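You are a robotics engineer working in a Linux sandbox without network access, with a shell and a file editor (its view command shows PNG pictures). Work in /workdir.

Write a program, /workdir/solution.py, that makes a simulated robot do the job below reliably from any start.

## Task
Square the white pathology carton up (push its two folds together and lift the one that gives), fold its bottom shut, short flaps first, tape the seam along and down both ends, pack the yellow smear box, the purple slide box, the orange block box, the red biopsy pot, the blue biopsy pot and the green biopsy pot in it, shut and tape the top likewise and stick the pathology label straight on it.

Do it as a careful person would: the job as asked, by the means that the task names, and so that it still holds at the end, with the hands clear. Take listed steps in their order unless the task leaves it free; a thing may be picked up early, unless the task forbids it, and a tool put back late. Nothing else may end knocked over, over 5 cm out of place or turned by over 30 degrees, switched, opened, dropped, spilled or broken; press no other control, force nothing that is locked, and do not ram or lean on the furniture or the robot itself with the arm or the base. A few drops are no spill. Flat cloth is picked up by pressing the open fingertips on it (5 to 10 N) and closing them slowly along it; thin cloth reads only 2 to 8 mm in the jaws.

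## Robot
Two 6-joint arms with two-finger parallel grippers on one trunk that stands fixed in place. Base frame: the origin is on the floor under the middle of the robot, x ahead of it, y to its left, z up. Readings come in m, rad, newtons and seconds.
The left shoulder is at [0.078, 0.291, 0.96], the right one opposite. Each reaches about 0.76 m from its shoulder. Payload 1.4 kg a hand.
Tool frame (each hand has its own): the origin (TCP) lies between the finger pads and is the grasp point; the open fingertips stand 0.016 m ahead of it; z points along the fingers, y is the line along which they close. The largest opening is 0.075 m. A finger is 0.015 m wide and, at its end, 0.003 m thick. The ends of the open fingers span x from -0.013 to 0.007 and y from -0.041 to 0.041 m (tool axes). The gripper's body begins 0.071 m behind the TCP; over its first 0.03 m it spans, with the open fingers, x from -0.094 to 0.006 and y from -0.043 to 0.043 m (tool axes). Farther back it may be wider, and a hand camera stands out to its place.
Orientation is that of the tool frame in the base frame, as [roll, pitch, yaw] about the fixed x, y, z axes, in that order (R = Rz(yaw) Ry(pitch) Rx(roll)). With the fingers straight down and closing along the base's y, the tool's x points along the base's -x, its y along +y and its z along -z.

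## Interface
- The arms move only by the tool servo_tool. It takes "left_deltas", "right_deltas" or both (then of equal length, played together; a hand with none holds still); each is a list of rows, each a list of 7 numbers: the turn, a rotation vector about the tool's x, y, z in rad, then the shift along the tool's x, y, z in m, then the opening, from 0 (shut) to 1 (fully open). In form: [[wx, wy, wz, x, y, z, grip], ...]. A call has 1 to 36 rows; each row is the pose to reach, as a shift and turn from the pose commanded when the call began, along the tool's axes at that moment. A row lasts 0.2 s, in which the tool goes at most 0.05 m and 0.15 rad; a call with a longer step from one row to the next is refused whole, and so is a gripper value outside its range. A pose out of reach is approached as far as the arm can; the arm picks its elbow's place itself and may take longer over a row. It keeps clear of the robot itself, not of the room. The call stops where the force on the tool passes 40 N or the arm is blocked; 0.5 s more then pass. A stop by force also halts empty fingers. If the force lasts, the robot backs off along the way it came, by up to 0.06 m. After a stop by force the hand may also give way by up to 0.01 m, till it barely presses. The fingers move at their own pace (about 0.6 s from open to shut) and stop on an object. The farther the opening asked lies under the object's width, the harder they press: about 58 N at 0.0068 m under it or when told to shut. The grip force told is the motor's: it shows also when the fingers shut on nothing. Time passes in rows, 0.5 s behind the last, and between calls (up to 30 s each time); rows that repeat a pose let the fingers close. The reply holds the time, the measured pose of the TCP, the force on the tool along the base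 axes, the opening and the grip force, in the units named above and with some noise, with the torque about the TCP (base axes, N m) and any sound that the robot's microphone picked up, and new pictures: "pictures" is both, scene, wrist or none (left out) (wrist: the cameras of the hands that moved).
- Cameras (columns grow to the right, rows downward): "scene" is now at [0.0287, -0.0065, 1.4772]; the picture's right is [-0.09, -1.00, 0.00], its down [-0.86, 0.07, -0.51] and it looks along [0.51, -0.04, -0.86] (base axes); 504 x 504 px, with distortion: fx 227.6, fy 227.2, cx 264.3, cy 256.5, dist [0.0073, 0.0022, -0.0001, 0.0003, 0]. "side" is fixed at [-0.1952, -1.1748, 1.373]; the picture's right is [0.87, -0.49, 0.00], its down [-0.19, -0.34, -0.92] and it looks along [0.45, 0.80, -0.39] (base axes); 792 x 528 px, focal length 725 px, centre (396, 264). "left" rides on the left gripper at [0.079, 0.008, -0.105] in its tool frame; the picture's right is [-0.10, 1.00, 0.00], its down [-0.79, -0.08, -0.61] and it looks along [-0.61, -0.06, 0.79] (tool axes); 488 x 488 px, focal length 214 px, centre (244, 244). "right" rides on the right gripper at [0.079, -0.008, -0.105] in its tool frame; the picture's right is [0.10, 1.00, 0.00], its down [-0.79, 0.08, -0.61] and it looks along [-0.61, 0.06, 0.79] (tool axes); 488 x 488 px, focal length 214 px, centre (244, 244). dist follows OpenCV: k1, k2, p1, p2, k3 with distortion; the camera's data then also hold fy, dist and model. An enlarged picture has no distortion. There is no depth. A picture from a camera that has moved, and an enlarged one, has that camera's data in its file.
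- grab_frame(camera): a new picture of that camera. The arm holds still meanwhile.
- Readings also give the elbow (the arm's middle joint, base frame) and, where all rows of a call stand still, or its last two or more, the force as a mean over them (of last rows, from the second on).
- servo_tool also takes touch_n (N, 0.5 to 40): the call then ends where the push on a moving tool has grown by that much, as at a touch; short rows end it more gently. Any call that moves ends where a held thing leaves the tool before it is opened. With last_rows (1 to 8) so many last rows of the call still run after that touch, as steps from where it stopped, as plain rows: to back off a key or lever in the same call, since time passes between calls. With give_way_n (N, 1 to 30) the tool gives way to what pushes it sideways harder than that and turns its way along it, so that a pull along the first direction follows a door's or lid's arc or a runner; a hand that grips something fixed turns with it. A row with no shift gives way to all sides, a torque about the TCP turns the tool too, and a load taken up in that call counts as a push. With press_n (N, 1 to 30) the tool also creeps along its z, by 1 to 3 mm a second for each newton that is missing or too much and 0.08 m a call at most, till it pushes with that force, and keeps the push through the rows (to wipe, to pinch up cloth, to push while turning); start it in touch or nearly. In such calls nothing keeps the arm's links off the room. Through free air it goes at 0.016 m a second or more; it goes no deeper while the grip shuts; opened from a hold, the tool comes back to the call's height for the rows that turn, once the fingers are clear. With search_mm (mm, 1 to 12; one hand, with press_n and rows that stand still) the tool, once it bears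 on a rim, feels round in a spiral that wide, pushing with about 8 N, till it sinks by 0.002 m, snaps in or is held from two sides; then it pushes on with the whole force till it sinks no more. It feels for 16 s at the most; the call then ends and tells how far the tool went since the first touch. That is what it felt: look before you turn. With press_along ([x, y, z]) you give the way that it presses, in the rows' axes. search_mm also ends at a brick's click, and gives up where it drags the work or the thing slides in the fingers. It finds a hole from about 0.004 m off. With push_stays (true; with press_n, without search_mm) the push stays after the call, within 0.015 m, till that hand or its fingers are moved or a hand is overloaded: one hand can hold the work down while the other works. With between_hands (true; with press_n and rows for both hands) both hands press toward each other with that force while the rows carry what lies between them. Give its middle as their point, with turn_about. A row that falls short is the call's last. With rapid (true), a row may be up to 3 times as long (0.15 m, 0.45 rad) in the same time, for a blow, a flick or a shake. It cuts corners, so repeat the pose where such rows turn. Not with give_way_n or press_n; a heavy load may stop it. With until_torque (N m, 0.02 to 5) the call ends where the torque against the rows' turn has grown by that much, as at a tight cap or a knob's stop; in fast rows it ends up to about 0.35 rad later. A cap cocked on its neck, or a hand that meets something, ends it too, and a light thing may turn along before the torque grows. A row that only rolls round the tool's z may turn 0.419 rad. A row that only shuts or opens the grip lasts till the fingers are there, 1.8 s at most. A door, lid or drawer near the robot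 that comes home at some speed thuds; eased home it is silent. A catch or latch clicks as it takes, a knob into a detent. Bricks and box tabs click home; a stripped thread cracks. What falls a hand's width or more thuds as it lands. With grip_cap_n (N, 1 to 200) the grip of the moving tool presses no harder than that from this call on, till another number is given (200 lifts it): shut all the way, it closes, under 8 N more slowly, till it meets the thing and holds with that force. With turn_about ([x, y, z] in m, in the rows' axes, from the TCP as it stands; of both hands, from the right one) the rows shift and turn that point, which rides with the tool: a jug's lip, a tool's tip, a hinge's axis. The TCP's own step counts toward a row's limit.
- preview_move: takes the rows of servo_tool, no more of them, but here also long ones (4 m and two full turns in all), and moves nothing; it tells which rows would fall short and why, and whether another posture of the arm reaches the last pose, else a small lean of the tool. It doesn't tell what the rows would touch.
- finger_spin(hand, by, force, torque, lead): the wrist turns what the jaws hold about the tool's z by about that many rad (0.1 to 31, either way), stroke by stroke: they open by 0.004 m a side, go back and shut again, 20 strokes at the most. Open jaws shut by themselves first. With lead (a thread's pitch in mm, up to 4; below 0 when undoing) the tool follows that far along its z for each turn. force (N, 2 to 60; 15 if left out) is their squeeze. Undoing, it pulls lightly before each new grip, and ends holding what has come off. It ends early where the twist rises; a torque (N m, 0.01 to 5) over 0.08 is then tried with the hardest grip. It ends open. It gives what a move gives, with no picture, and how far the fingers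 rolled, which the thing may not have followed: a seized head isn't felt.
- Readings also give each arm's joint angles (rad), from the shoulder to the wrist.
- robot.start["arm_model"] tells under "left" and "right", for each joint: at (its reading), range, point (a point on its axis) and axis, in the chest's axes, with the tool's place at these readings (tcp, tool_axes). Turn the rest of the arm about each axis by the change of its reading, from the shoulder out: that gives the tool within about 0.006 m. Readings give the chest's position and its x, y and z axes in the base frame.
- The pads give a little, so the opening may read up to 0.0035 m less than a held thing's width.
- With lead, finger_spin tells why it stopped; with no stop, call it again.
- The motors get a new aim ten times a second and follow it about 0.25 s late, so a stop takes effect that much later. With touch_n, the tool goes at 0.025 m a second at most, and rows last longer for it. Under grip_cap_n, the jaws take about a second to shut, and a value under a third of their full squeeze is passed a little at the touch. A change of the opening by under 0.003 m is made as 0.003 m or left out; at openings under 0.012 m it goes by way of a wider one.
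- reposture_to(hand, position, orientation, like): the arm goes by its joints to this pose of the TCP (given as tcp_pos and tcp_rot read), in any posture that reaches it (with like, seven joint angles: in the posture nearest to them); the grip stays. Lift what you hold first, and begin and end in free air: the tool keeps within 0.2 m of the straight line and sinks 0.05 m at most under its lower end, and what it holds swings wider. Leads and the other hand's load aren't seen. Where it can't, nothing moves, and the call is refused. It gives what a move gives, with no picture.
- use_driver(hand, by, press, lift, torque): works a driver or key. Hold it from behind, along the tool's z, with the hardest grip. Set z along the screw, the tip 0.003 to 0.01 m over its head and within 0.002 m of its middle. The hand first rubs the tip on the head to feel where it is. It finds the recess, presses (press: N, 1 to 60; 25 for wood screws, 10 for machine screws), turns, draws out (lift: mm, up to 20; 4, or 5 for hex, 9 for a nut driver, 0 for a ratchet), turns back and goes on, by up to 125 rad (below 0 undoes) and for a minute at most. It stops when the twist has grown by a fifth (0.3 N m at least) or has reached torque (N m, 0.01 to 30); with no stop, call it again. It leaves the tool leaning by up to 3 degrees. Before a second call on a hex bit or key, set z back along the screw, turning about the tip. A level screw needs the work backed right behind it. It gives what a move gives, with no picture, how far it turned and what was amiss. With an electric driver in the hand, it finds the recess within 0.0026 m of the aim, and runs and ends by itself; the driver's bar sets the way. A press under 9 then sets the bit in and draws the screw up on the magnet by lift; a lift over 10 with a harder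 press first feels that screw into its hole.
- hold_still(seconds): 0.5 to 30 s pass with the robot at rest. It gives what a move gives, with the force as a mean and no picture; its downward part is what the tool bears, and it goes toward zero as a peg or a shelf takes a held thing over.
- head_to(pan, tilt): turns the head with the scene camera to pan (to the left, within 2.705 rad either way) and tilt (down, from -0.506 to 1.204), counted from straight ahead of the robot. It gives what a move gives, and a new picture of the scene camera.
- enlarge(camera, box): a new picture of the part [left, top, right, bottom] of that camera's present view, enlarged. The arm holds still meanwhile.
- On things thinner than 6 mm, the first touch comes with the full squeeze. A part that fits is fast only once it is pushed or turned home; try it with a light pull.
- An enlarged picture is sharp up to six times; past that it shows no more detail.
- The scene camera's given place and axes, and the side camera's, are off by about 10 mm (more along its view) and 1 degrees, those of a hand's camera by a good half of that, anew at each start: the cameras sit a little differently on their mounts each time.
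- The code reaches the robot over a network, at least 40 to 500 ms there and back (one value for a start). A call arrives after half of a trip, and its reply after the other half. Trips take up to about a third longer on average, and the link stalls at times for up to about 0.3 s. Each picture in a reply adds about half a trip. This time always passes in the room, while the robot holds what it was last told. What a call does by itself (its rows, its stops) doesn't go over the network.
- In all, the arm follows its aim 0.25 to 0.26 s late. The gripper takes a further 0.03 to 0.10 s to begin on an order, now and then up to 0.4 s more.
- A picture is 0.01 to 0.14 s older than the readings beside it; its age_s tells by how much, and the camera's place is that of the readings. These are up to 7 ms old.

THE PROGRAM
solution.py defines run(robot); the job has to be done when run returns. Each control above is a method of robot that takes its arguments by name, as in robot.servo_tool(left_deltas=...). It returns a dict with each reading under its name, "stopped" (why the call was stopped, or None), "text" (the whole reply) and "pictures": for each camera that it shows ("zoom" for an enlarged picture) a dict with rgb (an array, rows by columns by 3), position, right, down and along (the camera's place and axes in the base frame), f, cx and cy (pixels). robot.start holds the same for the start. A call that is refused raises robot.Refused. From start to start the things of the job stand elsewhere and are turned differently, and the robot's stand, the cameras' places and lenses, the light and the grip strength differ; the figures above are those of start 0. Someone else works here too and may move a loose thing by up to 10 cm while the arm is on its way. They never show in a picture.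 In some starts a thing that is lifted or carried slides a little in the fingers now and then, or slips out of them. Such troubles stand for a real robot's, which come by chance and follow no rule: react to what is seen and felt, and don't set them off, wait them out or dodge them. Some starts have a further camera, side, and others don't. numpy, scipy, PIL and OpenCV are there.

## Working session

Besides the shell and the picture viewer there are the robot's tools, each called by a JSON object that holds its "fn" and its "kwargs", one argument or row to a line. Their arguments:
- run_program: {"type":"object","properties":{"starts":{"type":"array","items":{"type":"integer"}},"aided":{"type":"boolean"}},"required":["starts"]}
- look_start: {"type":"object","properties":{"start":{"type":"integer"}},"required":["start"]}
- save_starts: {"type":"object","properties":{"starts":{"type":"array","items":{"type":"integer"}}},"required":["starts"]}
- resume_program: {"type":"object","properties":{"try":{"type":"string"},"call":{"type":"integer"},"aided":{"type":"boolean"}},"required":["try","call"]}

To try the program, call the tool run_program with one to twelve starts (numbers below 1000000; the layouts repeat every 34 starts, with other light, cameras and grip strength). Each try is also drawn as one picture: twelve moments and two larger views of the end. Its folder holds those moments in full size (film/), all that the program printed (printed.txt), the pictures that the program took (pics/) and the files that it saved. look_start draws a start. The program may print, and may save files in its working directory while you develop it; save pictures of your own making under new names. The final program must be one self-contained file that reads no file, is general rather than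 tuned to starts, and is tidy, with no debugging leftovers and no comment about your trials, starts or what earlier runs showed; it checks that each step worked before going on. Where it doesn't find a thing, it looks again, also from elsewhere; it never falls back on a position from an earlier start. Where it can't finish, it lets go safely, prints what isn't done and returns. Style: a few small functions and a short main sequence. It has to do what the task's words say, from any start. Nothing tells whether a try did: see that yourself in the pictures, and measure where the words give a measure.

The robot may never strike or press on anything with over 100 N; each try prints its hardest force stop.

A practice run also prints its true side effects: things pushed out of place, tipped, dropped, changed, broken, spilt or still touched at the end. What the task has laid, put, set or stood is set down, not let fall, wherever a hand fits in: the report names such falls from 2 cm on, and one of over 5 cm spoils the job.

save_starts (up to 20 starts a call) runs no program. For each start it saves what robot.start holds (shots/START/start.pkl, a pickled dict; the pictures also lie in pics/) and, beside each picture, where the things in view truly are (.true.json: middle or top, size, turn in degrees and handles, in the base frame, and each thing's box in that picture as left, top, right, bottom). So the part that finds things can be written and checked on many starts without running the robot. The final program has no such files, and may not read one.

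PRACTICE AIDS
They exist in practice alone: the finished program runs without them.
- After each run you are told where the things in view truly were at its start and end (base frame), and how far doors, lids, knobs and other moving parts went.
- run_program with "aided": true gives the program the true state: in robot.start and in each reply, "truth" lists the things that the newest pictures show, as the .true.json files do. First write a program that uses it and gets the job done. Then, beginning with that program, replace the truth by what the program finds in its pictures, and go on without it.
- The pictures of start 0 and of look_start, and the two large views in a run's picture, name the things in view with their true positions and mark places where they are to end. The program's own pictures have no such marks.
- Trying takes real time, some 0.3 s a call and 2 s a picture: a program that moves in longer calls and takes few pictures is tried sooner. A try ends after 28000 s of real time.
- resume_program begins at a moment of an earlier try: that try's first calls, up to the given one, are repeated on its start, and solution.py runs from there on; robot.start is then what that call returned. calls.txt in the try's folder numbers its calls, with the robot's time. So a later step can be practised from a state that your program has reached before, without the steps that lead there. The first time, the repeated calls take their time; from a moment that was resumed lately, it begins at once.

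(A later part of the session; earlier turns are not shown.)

View /workdir/v/a.png

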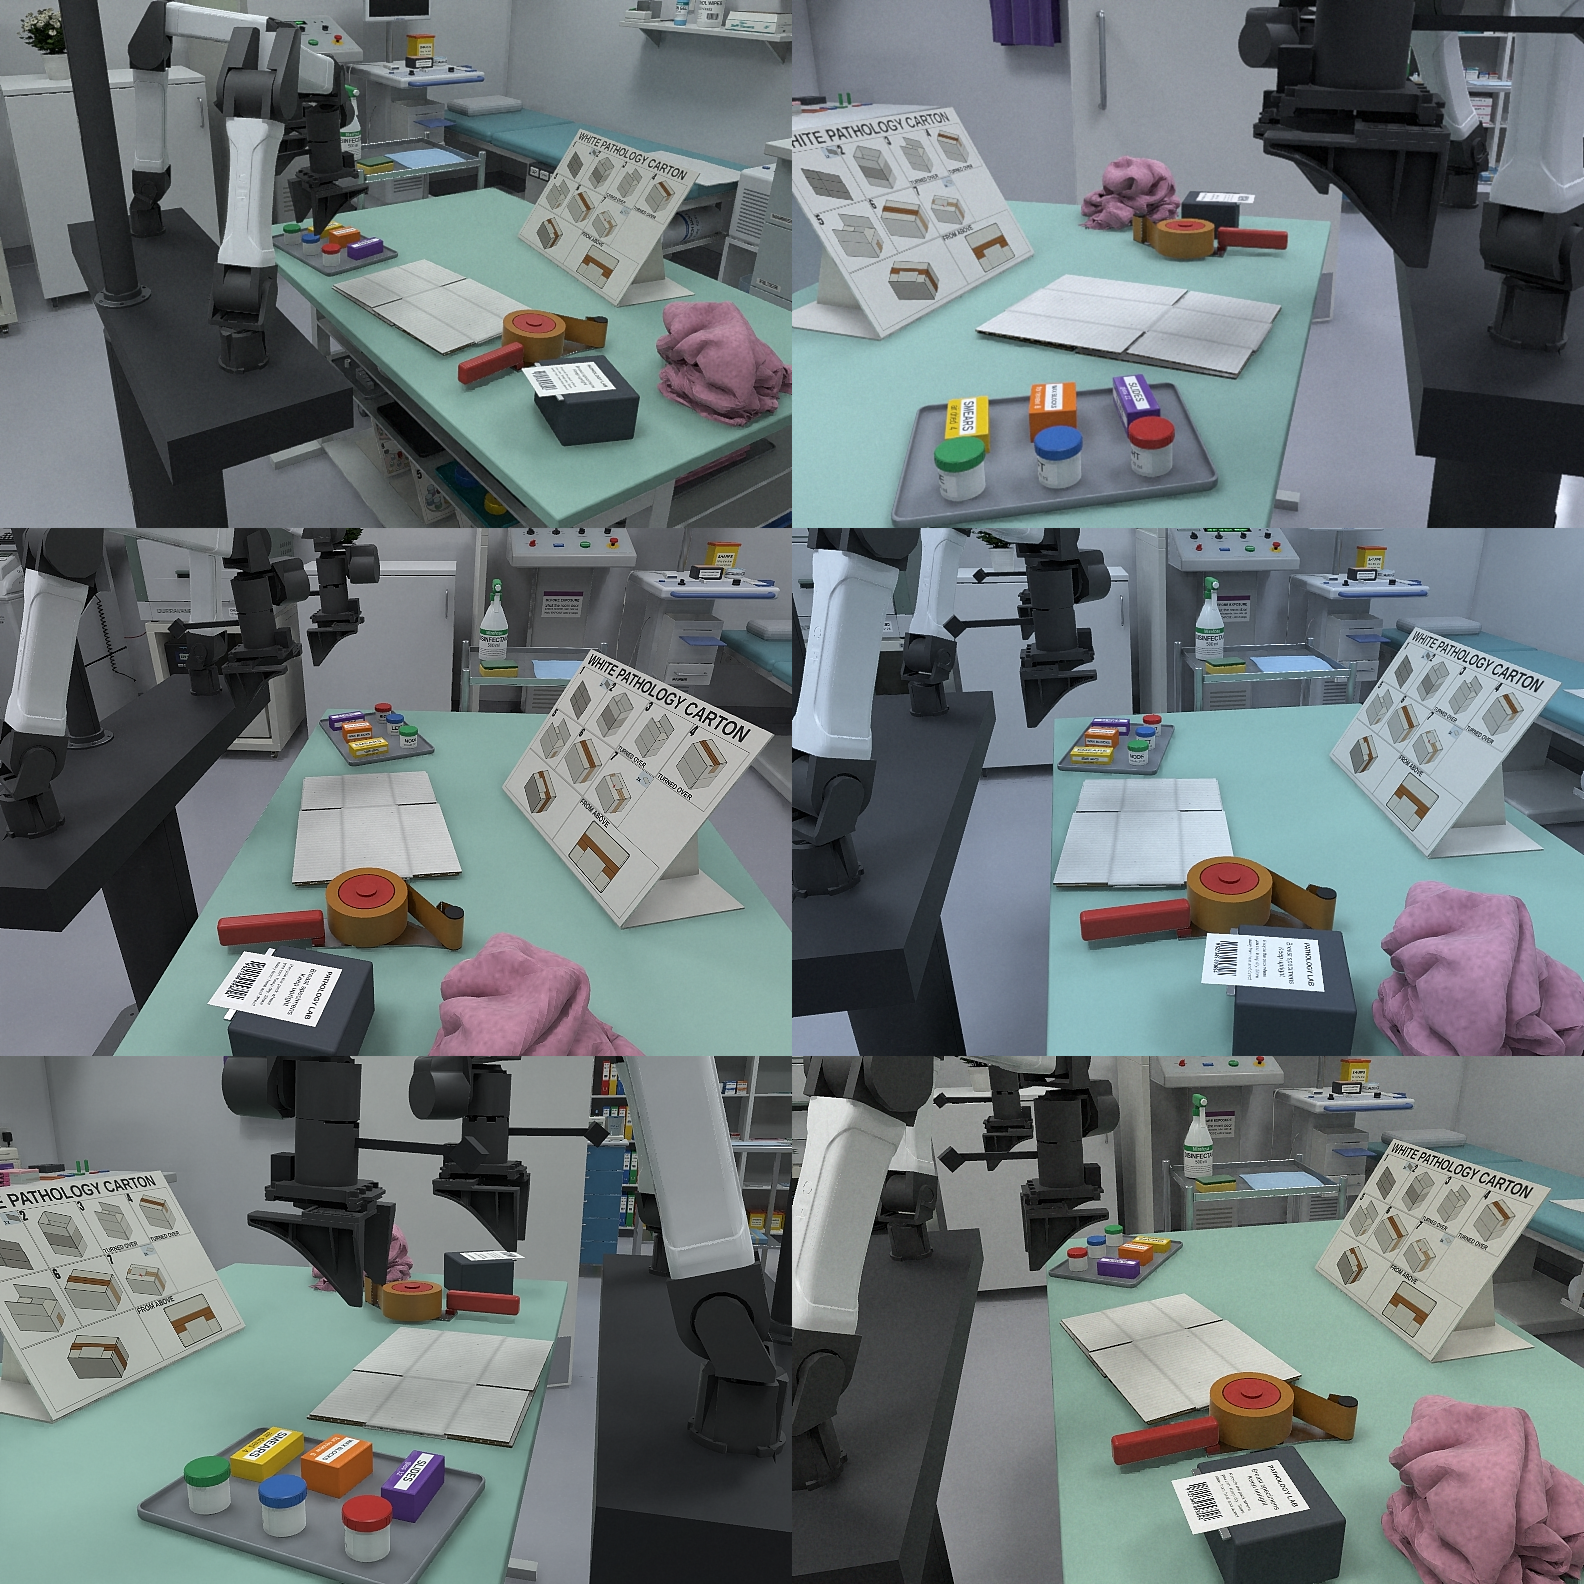

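```bash
cd /workdir; python3 -c "
import json
for i in (1,2):
  seen=set()
  for c in ['scene','side','left','right']:
    for x in json.load(open(f'shots/{i}/pics/000_{c}.true.json'))['things']:
        if x['name'] not in seen:
            seen.add(x['name']); x.pop('box',None); print(x)
  print()
"
cat > solution.py <<'E'
import numpy as np
from PIL import Image
def sv(r,name,cam):
    Image.fromarray(r['pictures'][cam]['rgb']).save(name+'.png')
def run(robot):
    print(dir(robot))
    print(robot.start.get('truth'))
    r=robot.enlarge(camera='scene',box=[205,85,325,205]); print(r['text'], r['pictures']['zoom'].keys(), r['pictures']['zoom']['rgb'].shape)
    r=robot.enlarge(camera='scene',box=[210,95,266,151])
    r=robot.enlarge(camera='scene',box=[260,95,316,151])
    r=robot.enlarge(camera='scene',box=[210,125,266,181])
    r=robot.enlarge(camera='scene',box=[260,125,316,181])
    r=robot.enlarge(camera='side',box=[450,290,620,400])
    r=robot.enlarge(camera='side',box=[510,120,710,310])
    r=robot.enlarge(camera='side',box=[500,340,660,450])
    r=robot.enlarge(camera='side',box=[320,240,520,370])
    r=robot.enlarge(camera='side',box=[260,100,400,250])
E
```

```text
{'name': 'white pathology carton', 'centre': [0.445, 0.088, 0.742], 'size': [0.22, 0.101, 0.004], 'yaw': -6.0, 'tilt': 0, 'foot_top_z': [0.74, 0.743]}
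{'name': 'yellow smear box', 'centre': [0.59, 0.422, 0.755], 'size': [0.08, 0.04, 0.022], 'yaw': 119.0, 'tilt': 0, 'foot_top_z': [0.744, 0.766]}
{'name': 'white pathology carton inside', 'top': [0.44, 0.043, 0.818], 'size': [0.208, 0.138], 'yaw': -6.0}
{'name': 'purple slide box', 'centre': [0.438, 0.346, 0.759], 'size': [0.082, 0.034, 0.03], 'yaw': 120.0, 'tilt': 0, 'foot_top_z': [0.744, 0.774]}
{'name': 'orange block box', 'centre': [0.514, 0.384, 0.761], 'size': [0.062, 0.046, 0.034], 'yaw': 113.0, 'tilt': 0, 'foot_top_z': [0.744, 0.778]}
{'name': 'red biopsy pot', 'centre': [0.396, 0.43, 0.765], 'size': [0.042, 0.042, 0.042], 'yaw': 117.0, 'tilt': 0, 'foot_top_z': [0.744, 0.786]}
{'name': 'blue biopsy pot', 'centre': [0.472, 0.468, 0.765], 'size': [0.042, 0.042, 0.042], 'yaw': 117.0, 'tilt': 0, 'foot_top_z': [0.744, 0.786]}
{'name': 'green biopsy pot', 'centre': [0.548, 0.506, 0.765], 'size': [0.042, 0.042, 0.042], 'yaw': 117.0, 'tilt': 0, 'foot_top_z': [0.744, 0.786]}
{'name': 'pathology label', 'centre': [0.49, -0.444, 0.815], 'size': [0.076, 0.114, 0.0], 'yaw': -85.0, 'tilt': 0, 'foot_top_z': [0.814, 0.816]}
{'name': 'white pathology carton left bottom flap', 'centre': [0.401, 0.007, 0.748], 'handles': [[0.422, -0.025, 0.749]], 'moves': 'turns', 'axis': [0.99, -0.1, 0.03], 'pivot': [0.405, 0.045, 0.748], 'now': 0.0, 'shut_open': [90.0, 0.0]}
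{'name': 'white pathology carton left wall', 'centre': [0.41, 0.091, 0.748], 'moves': 'turns', 'axis': [-0.1, -0.99, 0.0], 'pivot': [0.484, 0.084, 0.749], 'now': 2.0, 'shut_open': [90.0, 0.0]}
{'name': 'white pathology carton front bottom flap', 'centre': [0.436, -0.001, 0.742], 'handles': [[0.397, -0.027, 0.742]], 'moves': 'turns', 'axis': [-0.99, 0.1, 0.0], 'pivot': [0.44, 0.037, 0.742], 'now': 0.0, 'shut_open': [90.0, 0.0]}
{'name': 'white pathology carton left top flap', 'centre': [0.418, 0.176, 0.748], 'handles': [[0.422, 0.205, 0.748]], 'moves': 'turns', 'axis': [-0.99, 0.1, -0.03], 'pivot': [0.415, 0.138, 0.748], 'now': 0.0, 'shut_open': [90.0, 0.0]}
{'name': 'white pathology carton front top flap', 'centre': [0.454, 0.176, 0.742], 'handles': [[0.457, 0.206, 0.742]], 'moves': 'turns', 'axis': [0.99, -0.1, 0.0], 'pivot': [0.45, 0.138, 0.742], 'now': 0.0, 'shut_open': [90.0, 0.0]}
{'name': 'white pathology carton back bottom flap', 'centre': [0.585, -0.016, 0.751], 'handles': [[0.617, -0.049, 0.751]], 'moves': 'turns', 'axis': [0.99, -0.1, 0.0], 'pivot': [0.589, 0.022, 0.751], 'now': 0.0, 'shut_open': [90.0, 0.0]}
{'name': 'white pathology carton back wall', 'centre': [0.594, 0.072, 0.751], 'moves': 'turns', 'axis': [-0.1, -0.99, 0.0], 'pivot': [0.703, 0.061, 0.749], 'now': 178.0, 'shut_open': [90.0, 0.0]}

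{'name': 'white pathology carton', 'centre': [0.47, 0.022, 0.742], 'size': [0.22, 0.101, 0.004], 'yaw': -79.0, 'tilt': 0, 'foot_top_z': [0.74, 0.743]}
{'name': 'yellow smear box', 'centre': [0.437, 0.246, 0.755], 'size': [0.08, 0.04, 0.022], 'yaw': 28.0, 'tilt': 0, 'foot_top_z': [0.744, 0.766]}
{'name': 'white pathology carton inside', 'top': [0.426, 0.013, 0.818], 'size': [0.208, 0.138], 'yaw': -79.0}
{'name': 'purple slide box', 'centre': [0.362, 0.398, 0.759], 'size': [0.082, 0.034, 0.03], 'yaw': 29.0, 'tilt': 0, 'foot_top_z': [0.744, 0.774]}
{'name': 'orange block box', 'centre': [0.399, 0.322, 0.761], 'size': [0.062, 0.046, 0.034], 'yaw': 22.0, 'tilt': 0, 'foot_top_z': [0.744, 0.778]}
{'name': 'red biopsy pot', 'centre': [0.447, 0.44, 0.765], 'size': [0.042, 0.042, 0.042], 'yaw': 26.0, 'tilt': 0, 'foot_top_z': [0.744, 0.786]}
{'name': 'blue biopsy pot', 'centre': [0.484, 0.364, 0.765], 'size': [0.042, 0.042, 0.042], 'yaw': 26.0, 'tilt': 0, 'foot_top_z': [0.744, 0.786]}
{'name': 'green biopsy pot', 'centre': [0.522, 0.288, 0.765], 'size': [0.042, 0.042, 0.042], 'yaw': 26.0, 'tilt': 0, 'foot_top_z': [0.744, 0.786]}
{'name': 'pathology label', 'centre': [0.455, -0.513, 0.815], 'size': [0.076, 0.114, 0.0], 'yaw': -99.0, 'tilt': 0, 'foot_top_z': [0.814, 0.816]}
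{'name': 'white pathology carton left bottom flap', 'centre': [0.379, 0.04, 0.748], 'handles': [[0.355, 0.01, 0.749]], 'moves': 'turns', 'axis': [0.2, -0.98, 0.03], 'pivot': [0.417, 0.047, 0.748], 'now': 0.0, 'shut_open': [90.0, 0.0]}
{'name': 'white pathology carton front bottom flap', 'centre': [0.383, 0.004, 0.742], 'handles': [[0.346, 0.034, 0.742]], 'moves': 'turns', 'axis': [-0.2, 0.98, 0.0], 'pivot': [0.42, 0.012, 0.742], 'now': 0.0, 'shut_open': [90.0, 0.0]}
{'name': 'specimen tray', 'centre': [0.435, 0.34, 0.746], 'size': [0.2, 0.28, 0.012], 'yaw': 26.0, 'tilt': 0, 'foot_top_z': [0.74, 0.752]}
{'name': 'white pathology carton back bottom flap', 'centre': [0.412, -0.143, 0.751], 'handles': [[0.39, -0.183, 0.751]], 'moves': 'turns', 'axis': [0.2, -0.98, 0.0], 'pivot': [0.449, -0.135, 0.751], 'now': 0.0, 'shut_open': [90.0, 0.0]}
{'name': 'white pathology carton left wall', 'centre': [0.463, 0.056, 0.748], 'moves': 'turns', 'axis': [-0.98, -0.2, 0.0], 'pivot': [0.477, -0.017, 0.749], 'now': 2.0, 'shut_open': [90.0, 0.0]}
{'name': 'white pathology carton right bottom flap', 'centre': [0.423, -0.176, 0.744], 'handles': [[0.389, -0.159, 0.744]], 'moves': 'turns', 'axis': [-0.2, 0.98, -0.03], 'pivot': [0.46, -0.169, 0.744], 'now': -0.0, 'shut_open': [90.0, 0.0]}
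{'name': 'white pathology carton back wall', 'centre': [0.499, -0.125, 0.751], 'moves': 'turns', 'axis': [-0.98, -0.2, 0.0], 'pivot': [0.521, -0.233, 0.749], 'now': 178.0, 'shut_open': [90.0, 0.0]}
```

{"fn": "run_program", "kwargs": {
  "starts": [0],
  "aided": true
}}

```text
start 0: the program ran to its end; ended at 4 s after 10 calls; force stops 0; side effects: none; picture: runs/003_start0/film.png
truly, at the start (base frame, m): yellow smear box middle [0.5, 0.395, 0.755], turned -170.0 degrees; white pathology carton inside top [0.472, 0.003, 0.818], turned -83.0 degrees; purple slide box middle [0.525, 0.227, 0.759], turned -169.0 degrees; orange block box middle [0.513, 0.311, 0.761], turned -175.0 degrees; red biopsy pot middle [0.431, 0.213, 0.765], turned -172.0 degrees; blue biopsy pot middle [0.419, 0.297, 0.765], turned -172.0 degrees; green biopsy pot middle [0.406, 0.381, 0.765], turned -172.0 degrees; pathology label middle [0.476, -0.505, 0.815], turned -110.0 degrees; white pathology carton front bottom flap middle [0.428, -0.002, 0.742], turned to 0.0 degrees (shut 90.0, open 0.0); white pathology carton left bottom flap middle [0.428, 0.033, 0.748], turned to 0.0 degrees (shut 90.0, open 0.0); white pathology carton back bottom flap middle [0.445, -0.151, 0.751], turned to 0.0 degrees (shut 90.0, open 0.0); white pathology carton right bottom flap middle [0.453, -0.185, 0.744], turned to -0.0 degrees (shut 90.0, open 0.0); white pathology carton left wall middle [0.512, 0.043, 0.748], turned to 2.0 degrees (shut 90.0, open 0.0); specimen tray middle [0.473, 0.305, 0.746], turned -172.0 degrees; white pathology carton back wall middle [0.533, -0.141, 0.751], turned to 178.0 degrees (shut 90.0, open 0.0); white pathology carton right wall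 middle [0.537, -0.176, 0.744], turned to 2.0 degrees (shut 90.0, open 0.0)
truly, at the end (base frame, m): yellow smear box middle [0.5, 0.395, 0.755], turned -170.0 degrees; white pathology carton inside top [0.472, 0.003, 0.818], turned -83.0 degrees; purple slide box middle [0.525, 0.227, 0.759], turned -169.0 degrees; orange block box middle [0.513, 0.311, 0.761], turned -175.0 degrees; red biopsy pot middle [0.431, 0.213, 0.765], turned -172.0 degrees; blue biopsy pot middle [0.419, 0.297, 0.765], turned -172.0 degrees; green biopsy pot middle [0.406, 0.381, 0.765], turned -172.0 degrees; pathology label middle [0.476, -0.505, 0.815], turned -110.0 degrees; white pathology carton front bottom flap middle [0.428, -0.002, 0.742], turned to 0.0 degrees (shut 90.0, open 0.0); white pathology carton left bottom flap middle [0.428, 0.033, 0.748], turned to 0.0 degrees (shut 90.0, open 0.0); white pathology carton back bottom flap middle [0.445, -0.151, 0.751], turned to 0.0 degrees (shut 90.0, open 0.0); white pathology carton right bottom flap middle [0.453, -0.185, 0.744], turned to -0.0 degrees (shut 90.0, open 0.0); white pathology carton left wall middle [0.512, 0.043, 0.748], turned to 2.0 degrees (shut 90.0, open 0.0); specimen tray middle [0.473, 0.305, 0.746], turned -172.0 degrees; white pathology carton back wall middle [0.533, -0.141, 0.751], turned to 178.0 degrees (shut 90.0, open 0.0); white pathology carton right wall middle [0.537, -0.176, 0.744], turned to 2.0 degrees (shut 90.0, open 0.0)
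truly, parts that move: white pathology carton front bottom flap turns from 90 (shut) to 0 (open) degrees: 0 at the start, 0 to 0 on the way, 0 at the end; white pathology carton left bottom flap turns from 90 (shut) to 0 (open) degrees: 0 at the start, 0 to 0 on the way, 0 at the end; white pathology carton back bottom flap turns from 90 (shut) to 0 (open) degrees: 0 at the start, 0 to 0 on the way, 0 at the end; white pathology carton right bottom flap turns from 90 (shut) to 0 (open) degrees: -0 at the start, -0 to -0 on the way, -0 at the end; white pathology carton left wall turns from 90 (shut) to 0 (open) degrees: 2 at the start, 2 to 2 on the way, 2 at the end; white pathology carton back wall turns from 90 (shut) to 0 (open) degrees: 178 at the start, 178 to 178 on the way, 178 at the end; white pathology carton right wall turns from 90 (shut) to 0 (open) degrees: 2 at the start, 2 to 2 on the way, 2 at the end
34], 'yaw': -175.0, 'tilt': 0, 'foot_top_z': [0.744, 0.778]}, {'name': 'red biopsy pot', 'centre': [0.431, 0.213, 0.765], 'size': [0.042, 0.042, 0.042], 'yaw': -172.0, 'tilt': 0, 'foot_top_z': [0.744, 0.786]}, {'name': 'blue biopsy pot', 'centre': [0.419, 0.297, 0.765], 'size': [0.042, 0.042, 0.042], 'yaw': -172.0, 'tilt': 0, 'foot_top_z': [0.744, 0.786]}, {'name': 'green biopsy pot', 'centre': [0.406, 0.381, 0.765], 'size': [0.042, 0.042, 0.042], 'yaw': -172.0, 'tilt': 0, 'foot_top_z': [0.744, 0.786]}, {'name': 'pathology label', 'centre': [0.476, -0.505, 0.815], 'size': [0.076, 0.114, 0.0], 'yaw': -110.0, 'tilt': 0, 'foot_top_z': [0.814, 0.816]}, {'name': 'white pathology carton front bottom flap', 'centre': [0.428, -0.002, 0.742], 'handles': [[0.394, 0.03, 0.742]], 'moves': 'turns', 'axis': [-0.11, 0.99, 0.0], 'pivot': [0.466, 0.002, 0.742], 'now': 0.0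, 'shut_open': [90.0, 0.0]}, {'name': 'white pathology carton left bottom flap', 'centre': [0.428, 0.033, 0.748], 'handles': [[0.401, 0.006, 0.749]], 'moves': 'turns', 'axis': [0.11, -0.99, 0.03], 'pivot': [0.466, 0.038, 0.748], 'now': 0.0, 'shut_open': [90.0, 0.0]}, {'name': 'white pathology carton back bottom flap', 'centre': [0.445, -0.151, 0.751], 'handles': [[0.42, -0.19, 0.751]], 'moves': 'turns', 'axis': [0.11, -0.99, 0.0], 'pivot': [0.483, -0.147, 0.751], 'now': 0.0, 'shut_open': [90.0, 0.0]}, {'name': 'white pathology carton right bottom flap', 'centre': [0.453, -0.185, 0.744], 'handles': [[0.421, -0.165, 0.744]], 'moves': 'turns', 'axis': [-0.11, 0.99, -0.03], 'pivot': [0.491, -0.181, 0.744], 'now': -0.0, 'shut_open': [90.0, 0.0]}, {'name': 'white pathology carton left wall', 'centre': [0.512, 0.043, 0.748], 'moves': 'turns', 'axis': [-0.99, -0.11, 0.0], 'pivot': [0.521, -0.032, 0.749], 'now': 2.0, 'shut_open': [90.0, 0.0]}, {'name': 'specimen tray', 'centre': [0.473, 0.305, 0.746], 'size': [0.2, 0.28, 0.012], 'yaw': -172.0, 'tilt': 0, 'foot_top_z': [0.74, 0.752]}, {'name': 'white pathology carton back wall', 'centre': [0.533, -0.141, 0.751], 'moves': 'turns', 'axis': [-0.99, -0.11, 0.0], 'pivot': [0.546, -0.25, 0.749], 'now': 178.0, 'shut_open': [90.0, 0.0]}, {'name': 'white pathology carton right wall', 'centre': [0.537, -0.176, 0.744], 'moves': 'turns', 'axis': [-0.99, -0.11, 0.0], 'pivot': [0.529, -0.101, 0.743], 'now': 2.0, 'shut_open': [90.0, 0.0]}]
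4.20 times; it has an f, cx and cy of its own dict_keys(['position', 'right', 'down', 'along', 'f', 'cx', 'cy', 'age_s', 'rgb']) (504, 504, 3)
```

```bash
cd /workdir; ls -R runs/003_start0 | head -60; cat runs/003_start0/calls.txt; cat > tools_m.py <<'E'
import sys
from PIL import Image
def mont(files,out,cols=2,scale=1.0):
    ims=[Image.open(f).convert('RGB') for f in files]
    if scale!=1: ims=[i.resize((int(i.width*scale),int(i.height*scale)),Image.LANCZOS) for i in ims]
    W=max(i.width for i in ims);H=max(i.height for i in ims)
    rows=(len(ims)+cols-1)//cols
    o=Image.new('RGB',(W*cols,H*rows))
    for k,im in enumerate(ims): o.paste(im,((k%cols)*W,(k//cols)*H))
    o.save(out)
if __name__=='__main__':
    mont(sys.argv[4:],sys.argv[1],int(sys.argv[2]),float(sys.argv[3]))
E
python3 tools_m.py v/a.png 2 1 runs/003_start0/pics/00[2-5]*zoom.png; python3 tools_m.py v/b.png 2 1 runs/003_start0/pics/00[6-9]*zoom.png
```

```text
runs/003_start0:
calls.txt
film
film.png
pics
printed.txt
solution.py

runs/003_start0/film:
00_0s.png
01_0s.png
02_0s.png
03_0s.png
04_0s.png
05_0s.png
06_4s.png
07_4s.png
08_4s.png
09_4s.png
10_4s.png
11_4s.png

runs/003_start0/pics:
000_left.json
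000_left.png
000_right.json
000_right.png
000_scene.json
000_scene.png
000_side.json
000_side.png
001_zoom.json
001_zoom.png
002_zoom.json
002_zoom.png
003_zoom.json
003_zoom.png
004_zoom.json
004_zoom.png
005_zoom.json
005_zoom.png
006_zoom.json
006_zoom.png
007_zoom.json
007_zoom.png
008_zoom.json
008_zoom.png
009_zoom.json
009_zoom.png
010_zoom.json
010_zoom.png
1 0.2 s enlarge
2 0.6 s enlarge
3 1.0 s enlarge
4 1.4 s enlarge
5 1.8 s enlarge
6 2.1 s enlarge
7 2.5 s enlarge
8 2.9 s enlarge
9 3.3 s enlarge
10 3.7 s enlarge
```

View /workdir/v/a.png

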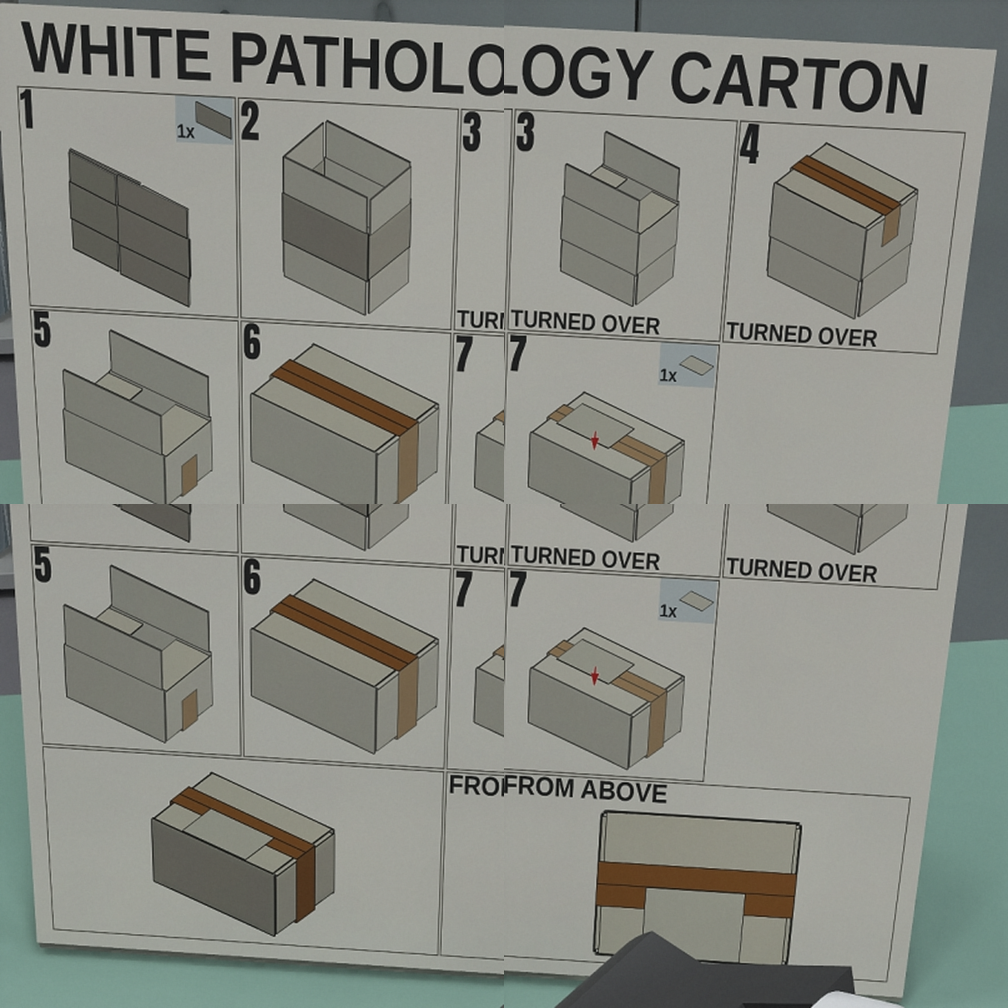

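View /workdir/v/b.png

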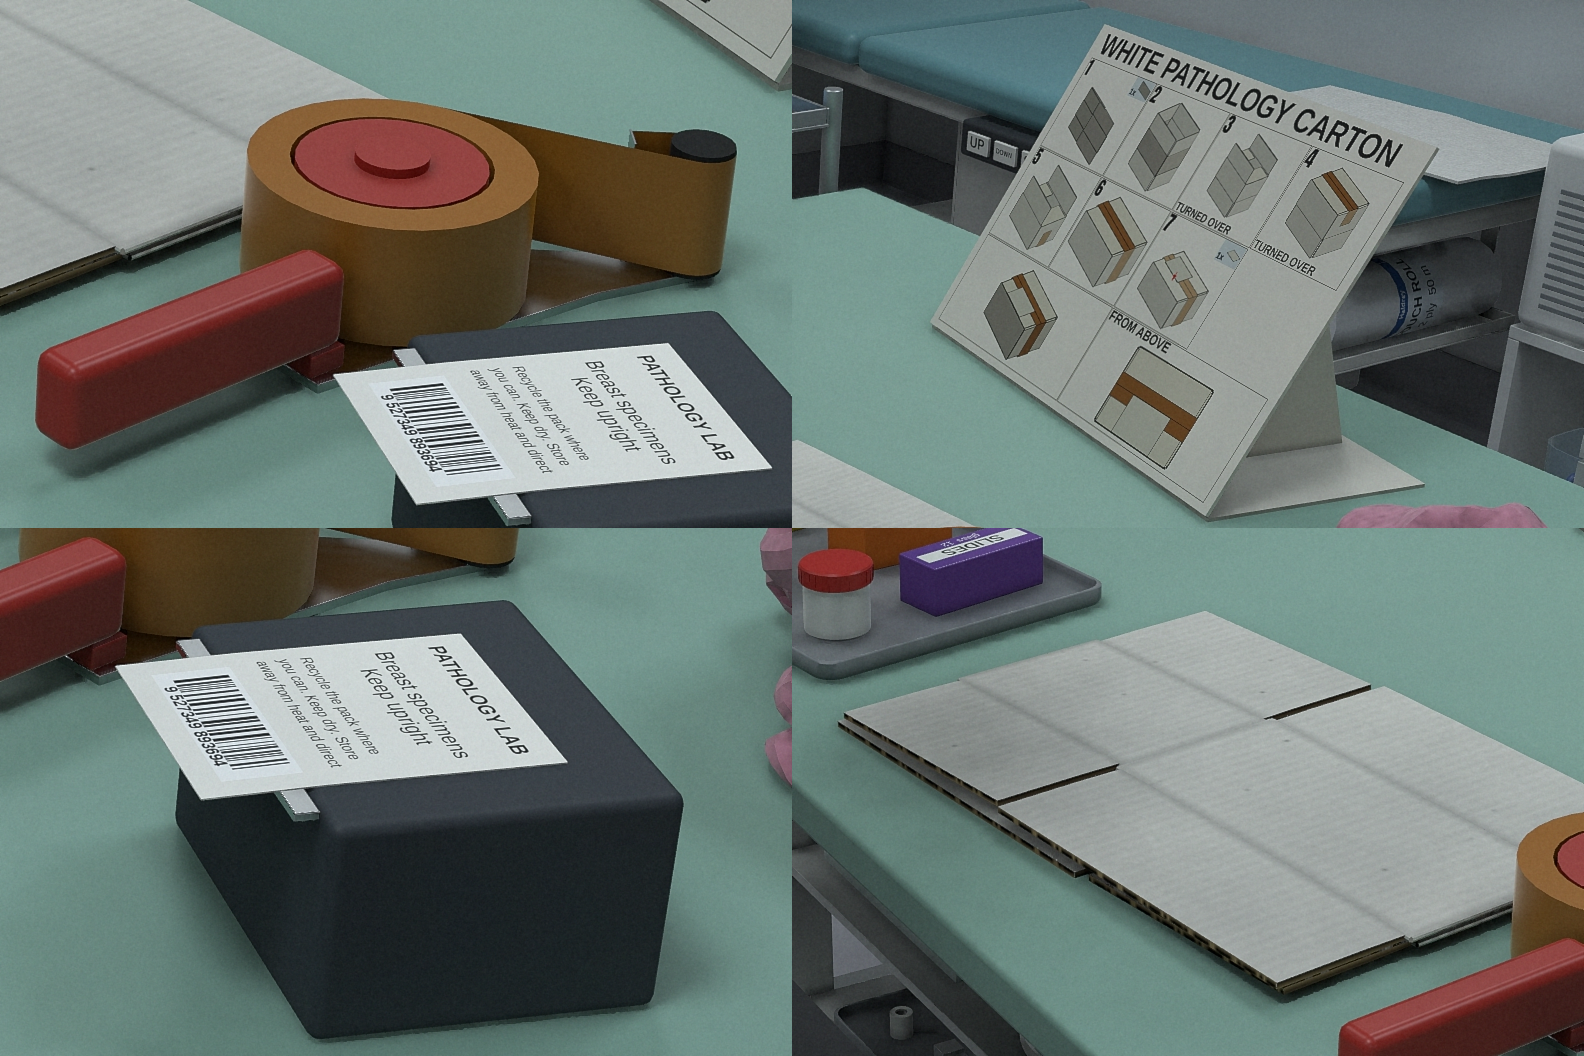

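```bash
cd /workdir; python3 tools_m.py v/a.png 4 0.8 $(for i in 1 4 5 12 19 20 25 26 30 31 33 23; do echo shots/$i/pics/000_scene.png; done); python3 -c "
import pickle,numpy as np
for i in range(0,34,3):
    s=pickle.load(open(f'shots/{i}/start.pkl','rb'))
    p=s['pictures']['scene']
    print(i,s['left_tcp_pos'],s['right_tcp_pos'],s['head pan, tilt'],p['position'],p['f'],p['cx'],p['cy'],p['rgb'].shape,s['chest position'],s['arm_model']['left']['point'][0], s['pictures']['left']['f'],s['pictures']['left']['rgb'].shape)
"
```

```text
0 [0.2871, 0.1745, 1.0047] [0.2703, -0.0477, 0.9548] [-0.087, 1.038] [ 0.0287 -0.0065  1.4772] 227.6 264.3 256.5 (504, 504, 3) [0.0001, -0.0001, 0.96] [0.06, 0.3, -0.0409] 213.6 (488, 488, 3)
3 [0.2336, 0.6035, 0.956] [0.2711, -0.0277, 0.9561] [-0.042, 1.082] [ 0.0254 -0.003   1.474 ] 242.9 264.3 256.5 (504, 504, 3) [0.0, 0.0001, 0.96] [0.06, 0.3, -0.0409] 213.6 (488, 488, 3)
6 [0.1869, 0.5267, 0.9714] [0.2691, 0.0001, 0.9567] [-0.038, 1.089] [ 0.0248 -0.0028  1.4735] 270.4 264.3 256.5 (504, 504, 3) [-0.0, 0.0001, 0.9601] [0.06, 0.3, -0.0409] 213.6 (488, 488, 3)
9 [0.2052, 0.5058, 1.0216] [0.27, -0.0039, 0.9557] [-0.066, 0.977] [ 0.0333 -0.0052  1.4819] 195.6 264.3 256.5 (504, 504, 3) [0.0, 0.0, 0.96] [0.06, 0.3, -0.0409] 213.6 (488, 488, 3)
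12 [0.2288, 0.3247, 0.9939] [0.2688, 0.0139, 0.9573] [0.051, 0.918] [0.0376 0.0042 1.4867] 201.4 264.3 256.5 (504, 504, 3) [-0.0001, -0.0001, 0.9601] [0.06, 0.3, -0.0409] 213.6 (488, 488, 3)
15 [0.3511, 0.401, 0.9552] [0.2679, 0.0367, 0.9578] [0.028, 1.049] [0.0279 0.0021 1.4763] 272.4 264.3 256.5 (504, 504, 3) [-0.0001, 0.0001, 0.9599] [0.06, 0.3, -0.0409] 213.6 (488, 488, 3)
18 [0.2464, 0.597, 0.9558] [0.2724, -0.0208, 0.9549] [-0.038, 0.967] [ 0.0342 -0.0032  1.4827] 250.0 264.3 256.5 (504, 504, 3) [0.0, -0.0001, 0.9601] [0.06, 0.3, -0.0409] 213.6 (488, 488, 3)
21 [0.2616, 0.5886, 0.9561] [0.2705, -0.0434, 0.9859] [-0.08, 0.935] [ 0.0362 -0.0066  1.4852] 248.3 264.3 256.5 (504, 504, 3) [-0.0001, 0.0001, 0.96] [0.06, 0.3, -0.0409] 213.6 (488, 488, 3)
24 [0.1881, 0.5189, 0.9954] [0.2725, -0.0014, 0.9558] [-0.044, 1.201] [ 0.0153 -0.0026  1.4662] 219.7 264.3 256.5 (504, 504, 3) [0.0, 0.0001, 0.9599] [0.06, 0.3, -0.0409] 213.6 (488, 488, 3)
27 [0.2354, 0.6017, 0.9546] [0.2723, -0.0071, 0.9556] [-0.059, 1.049] [ 0.0279 -0.0044  1.4763] 227.0 264.3 256.5 (504, 504, 3) [0.0002, -0.0001, 0.9601] [0.06, 0.3, -0.0409] 213.6 (488, 488, 3)
30 [0.3086, 0.3548, 0.9551] [0.2692, 0.0369, 0.9563] [0.087, 1.087] [0.0247 0.0062 1.4735] 249.9 264.3 256.5 (504, 504, 3) [-0.0, 0.0, 0.9599] [0.06, 0.3, -0.0409] 213.6 (488, 488, 3)
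33 [0.181, 0.5224, 1.0011] [0.2694, 0.0156, 0.9564] [-0.014, 1.054] [ 2.7600e-02 -1.1000e-03  1.4759e+00] 203.7 264.3 256.5 (504, 504, 3) [-0.0002, 0.0, 0.9598] [0.06, 0.3, -0.0409] 213.6 (488, 488, 3)
```

View /workdir/v/a.png

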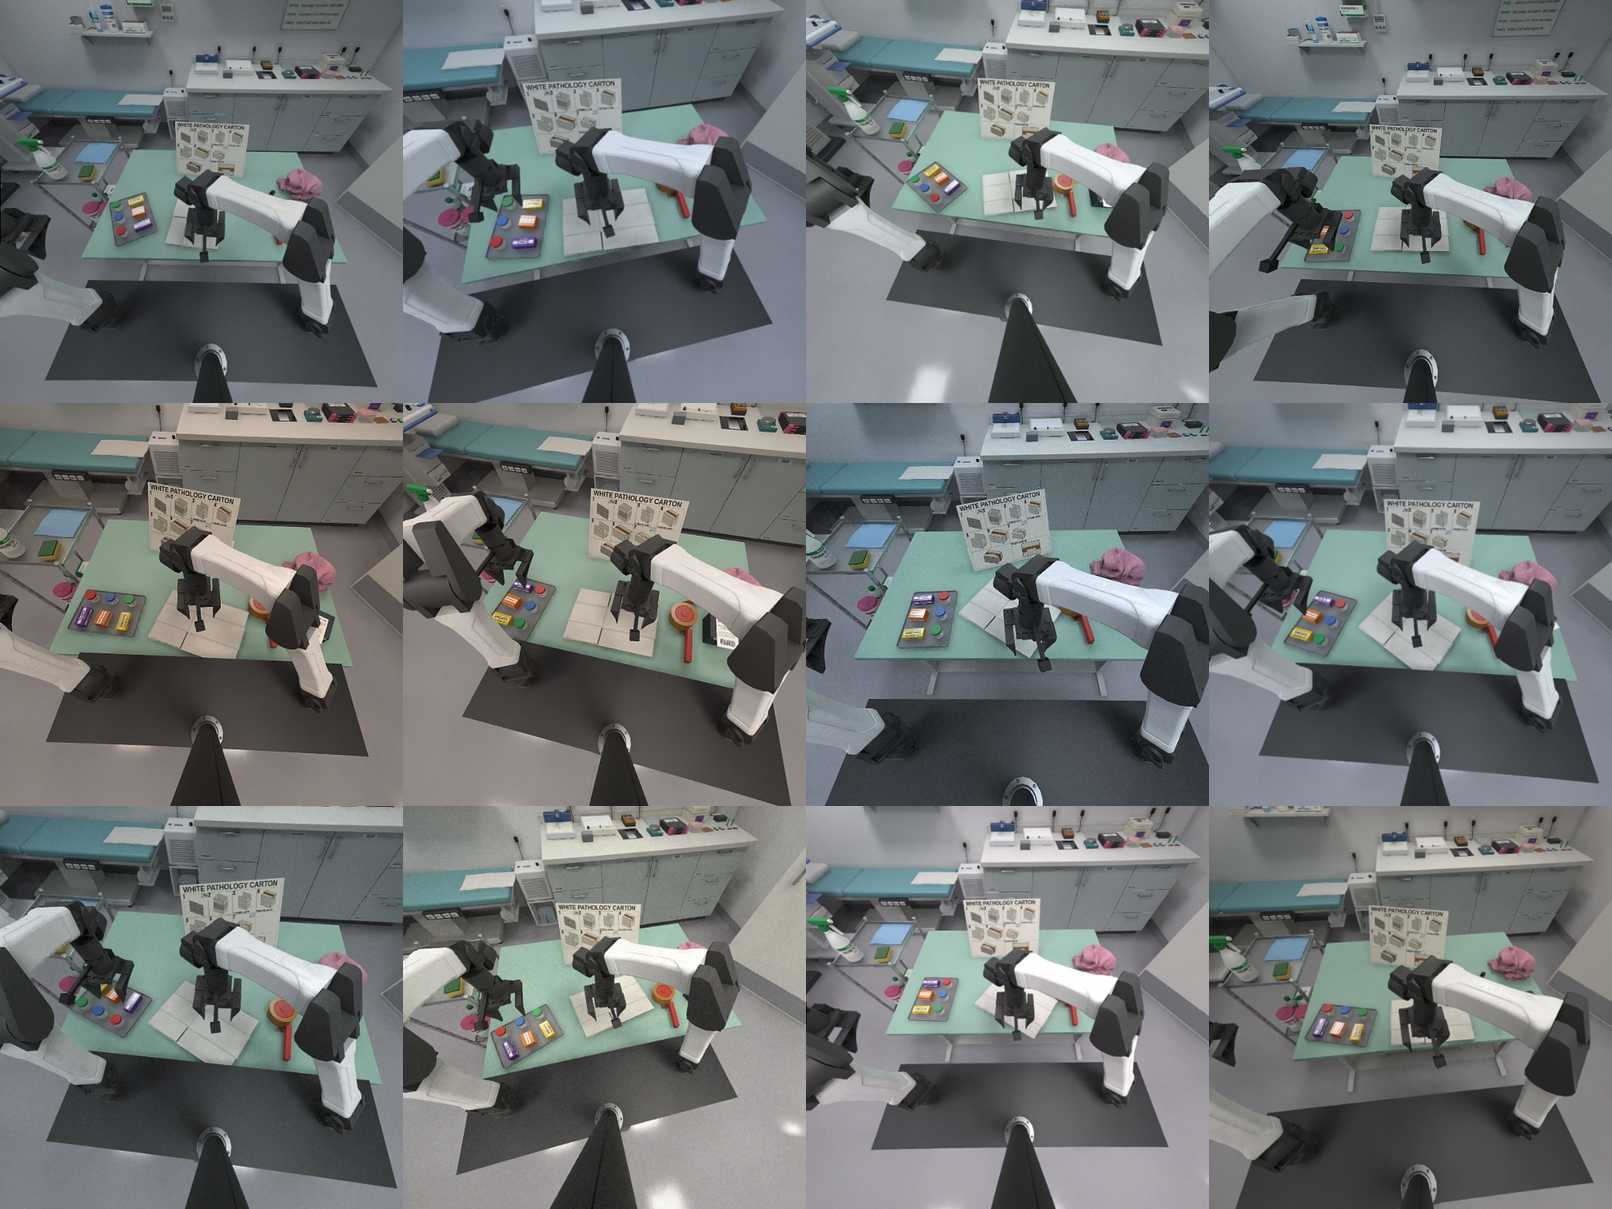

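```bash
cd /workdir
cat > kin.py <<'E'
import numpy as np
from scipy.spatial.transform import Rotation as Rot

def rotv(v):
    v = np.asarray(v, float)
    a = np.linalg.norm(v)
    if a < 1e-12:
        return np.eye(3)
    x, y, z = v / a
    K = np.array([[0, -z, y], [z, 0, -x], [-y, x, 0]])
    return np.eye(3) + np.sin(a) * K + (1 - np.cos(a)) * K @ K

def logR(R):
    return Rot.from_matrix(R).as_rotvec()

def Rx(d): return rotv([np.radians(d), 0, 0])
def Ry(d): return rotv([0, np.radians(d), 0])
def Rz(d): return rotv([0, 0, np.radians(d)])
def unit(v):
    v = np.asarray(v, float)
    return v / np.linalg.norm(v)
DOWN = np.diag([-1., 1., -1.])
def frame(z, x):
    z = unit(z); x = np.asarray(x, float); x = unit(x - z * (x @ z))
    return np.column_stack([x, np.cross(z, x), z])

class Chain:
    USED = [0, 1, 3, 4, 5, 6]
    def __init__(self, model, chest):
        u = self.USED
        self.at = np.array(model['at'])[u]
        self.lo, self.hi = np.array(model['range'])[u].T
        self.pts = np.array(model['point'])[u] + chest
        self.axes = np.array([unit(a) for a in np.array(model['axis'])[u]])
        self.tcp = np.array(model['tcp']) + chest
        self.tool = Rot.from_matrix(np.array(model['tool_axes']).T).as_matrix()
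    def links(self, q):
        R, t = np.eye(3), np.zeros(3)
        pts, axes = [], []
        for p, a, d in zip(self.pts, self.axes, q - self.at):
            pts.append(R @ p + t); axes.append(R @ a)
            Q = rotv(a * d)
            t = t + R @ (p - Q @ p)
            R = R @ Q
        return R @ self.tcp + t, R @ self.tool, np.array(pts), np.array(axes)
    def fk(self, q):
        return self.links(q)[:2]
    def jac(self, q):
        p, R, pts, axes = self.links(q)
        return np.vstack([np.cross(axes, p - pts).T, axes.T])
    def ik(self, p, R, q=None, n=60):
        if q is None:
            d = p - self.pts[0]
            q = np.array([np.arctan2(d[1], d[0]) * self.axes[0][2], 0.3, 1.6, 0.8, 1.57, 0.])
        q = np.array(q, float)
        for _ in range(n):
            p0, R0, pts, axes = self.links(q)
            e = np.r_[p - p0, 0.2 * logR(R @ R0.T)]
            if np.linalg.norm(e) < 1e-5:
                break
            J = np.vstack([np.cross(axes, p0 - pts).T, 0.2 * axes.T])
            dq = J.T @ np.linalg.solve(J @ J.T + 1e-4 * np.eye(6), e)
            q = np.clip(q + dq * min(1, 0.4 / np.abs(dq).max()), self.lo, self.hi)
        return q, np.linalg.norm(e)
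    def margin(self, q):
        return np.minimum(q - self.lo, self.hi - q).min()
E
cat > /tmp/t.py <<'E'
import sys; sys.path.insert(0,'/workdir')
from kin import *
import pickle
np.set_printoptions(precision=3,suppress=True,linewidth=150)
s=pickle.load(open('shots/0/start.pkl','rb'))
C={h:Chain(s['arm_model'][h],np.array(s['chest position'])) for h in('left','right')}
s2=pickle.load(open('shots/3/start.pkl','rb'))
for h in C:
    q=np.array(s2[h+'_joint angles'])[Chain.USED]
    p,R=C[h].fk(q); print(p,s2[h+'_tcp_pos'],Rot.from_matrix(R).as_euler('xyz'),s2[h+'_tcp_rot'], Rot.from_euler('xyz',s2[h+'_tcp_rot']).as_matrix()-R)
c=C['right']
for q in ([0,0,np.pi/2,0,np.pi/2,0],[0,0,np.pi/2,np.pi/2,np.pi/2,0],[0,1.0,2.5,0,np.pi/2,0],[0,0,np.pi/2,0,np.pi/2+.5,0]):
    p,R,pts,ax=c.links(np.array(q)); print(q,p,R[:,0],R[:,2]);print(pts)
# reach vs pitch
for z in (0.76,0.85,0.92,1.0):
  for pitch in (0,15,30,45,60,75,90):
    ok=[]
    for r in np.arange(0.0,0.9,0.01):
        R=Ry(-pitch)@DOWN
        q,e=c.ik(np.array([0.06+r,-0.3,z]),R)
        if e<1e-3 and c.margin(q)>0.05 and q[2]<2.75: ok.append(r)
    print(z,pitch,min(ok) if ok else None,max(ok) if ok else None)
E
python3 /tmp/t.py
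```

```text
[0.234 0.603 0.956] [0.2336, 0.6035, 0.956] [ 3.111  0.003 -3.129] [3.112, 0.004, -3.128] [[ 0.    -0.001  0.001]
 [-0.001  0.    -0.001]
 [-0.001 -0.001 -0.   ]]
[ 0.271 -0.028  0.956] [0.2711, -0.0277, 0.9561] [ 3.133  0.011 -3.123] [3.133, 0.013, -3.122] [[ 0.    -0.001  0.002]
 [-0.001 -0.     0.   ]
 [-0.002  0.     0.   ]]
[0, 0, 1.5707963267948966, 0, 1.5707963267948966, 0] [ 0.565 -0.3    1.24 ] [ 0. -0. -1.] [1. 0. 0.]
[[ 0.06  -0.3    0.919]
 [ 0.08  -0.3    0.96 ]
 [ 0.08  -0.3    1.224]
 [ 0.325 -0.3    1.284]
 [ 0.399 -0.3    1.323]
 [ 0.434 -0.3    1.284]]
[0, 0, 1.5707963267948966, 1.5707963267948966, 1.5707963267948966, 0] [ 0.281 -0.3    1.044] [-1. -0. -0.] [ 0.  0. -1.]
[[ 0.06  -0.3    0.919]
 [ 0.08  -0.3    0.96 ]
 [ 0.08  -0.3    1.224]
 [ 0.325 -0.3    1.284]
 [ 0.365 -0.3    1.21 ]
 [ 0.325 -0.3    1.175]]
[0, 1.0, 2.5, 0, 1.5707963267948966, 0] [ 0.147 -0.3    0.643] [-0.936 -0.     0.351] [-0.351  0.    -0.936]
[[ 0.06  -0.3    0.919]
 [ 0.08  -0.3    0.96 ]
 [ 0.302 -0.3    1.103]
 [ 0.273 -0.3    0.852]
 [ 0.284 -0.3    0.769]
 [ 0.234 -0.3    0.75 ]]
[0, 0, 1.5707963267948966, 0, 2.0707963267948966, 0] [ 0.545 -0.38   1.24 ] [ 0. -0. -1.] [ 0.878 -0.479  0.   ]
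[[ 0.06  -0.3    0.919]
 [ 0.08  -0.3    0.96 ]
 [ 0.08  -0.3    1.224]
 [ 0.325 -0.3    1.284]
 [ 0.399 -0.3    1.323]
 [ 0.43  -0.317  1.284]]
0.76 0 0.14 0.49
0.76 15 0.2 0.55
0.76 30 0.27 0.61
0.76 45 0.32 0.67
0.76 60 0.37 0.72
0.76 75 0.47000000000000003 0.74
0.76 90 0.6 0.75
0.85 0 0.08 0.47000000000000003
0.85 15 0.13 0.54
0.85 30 0.21 0.6
0.85 45 0.3 0.66
0.85 60 0.36 0.72
0.85 75 0.41000000000000003 0.75
0.85 90 0.55 0.77
0.92 0 0.02 0.43
0.92 15 0.03 0.51
0.92 30 0.04 0.58
0.92 45 0.11 0.65
0.92 60 0.32 0.71
0.92 75 0.39 0.75
0.92 90 0.45 0.77
1.0 0 0.12 0.33
1.0 15 0.08 0.46
1.0 30 0.06 0.54
1.0 45 0.05 0.61
1.0 60 0.13 0.68
1.0 75 0.32 0.73
1.0 90 0.4 0.77
```

```bash
cd /workdir; cat > solution.py <<'E'
import sys, os, time
print(os.getcwd(), os.listdir('.'))
sys.path.insert(0,'/workdir')
from kin import *
def run(robot):
    s=robot.start
    r=robot.preview_move(right_deltas=[[0,0,0,0,0,0,1]]); print(r)
    r=robot.preview_move(right_deltas=[[0,0,0,-0.6,0,0,1]]); print(r)
    r=robot.reposture_to(hand='right',position=[0.25,-0.55,1.0],orientation=[np.pi,0,np.pi-0.9]); print(r['text'])
    r=robot.reposture_to(hand='left',position=[0.25,0.55,1.0],orientation=[np.pi,0,np.pi+0.9]); print(r['left_tcp_pos'],r['left_tcp_rot'])
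    r=robot.servo_tool(right_deltas=[[0,0,0,0,0,0,1]]*3); print(r['text'])
    r=robot.head_to(pan=0,tilt=1.0)
    r=robot.enlarge(camera='scene',box=[300,190,400,290])
E
```

```text
(no output)
```

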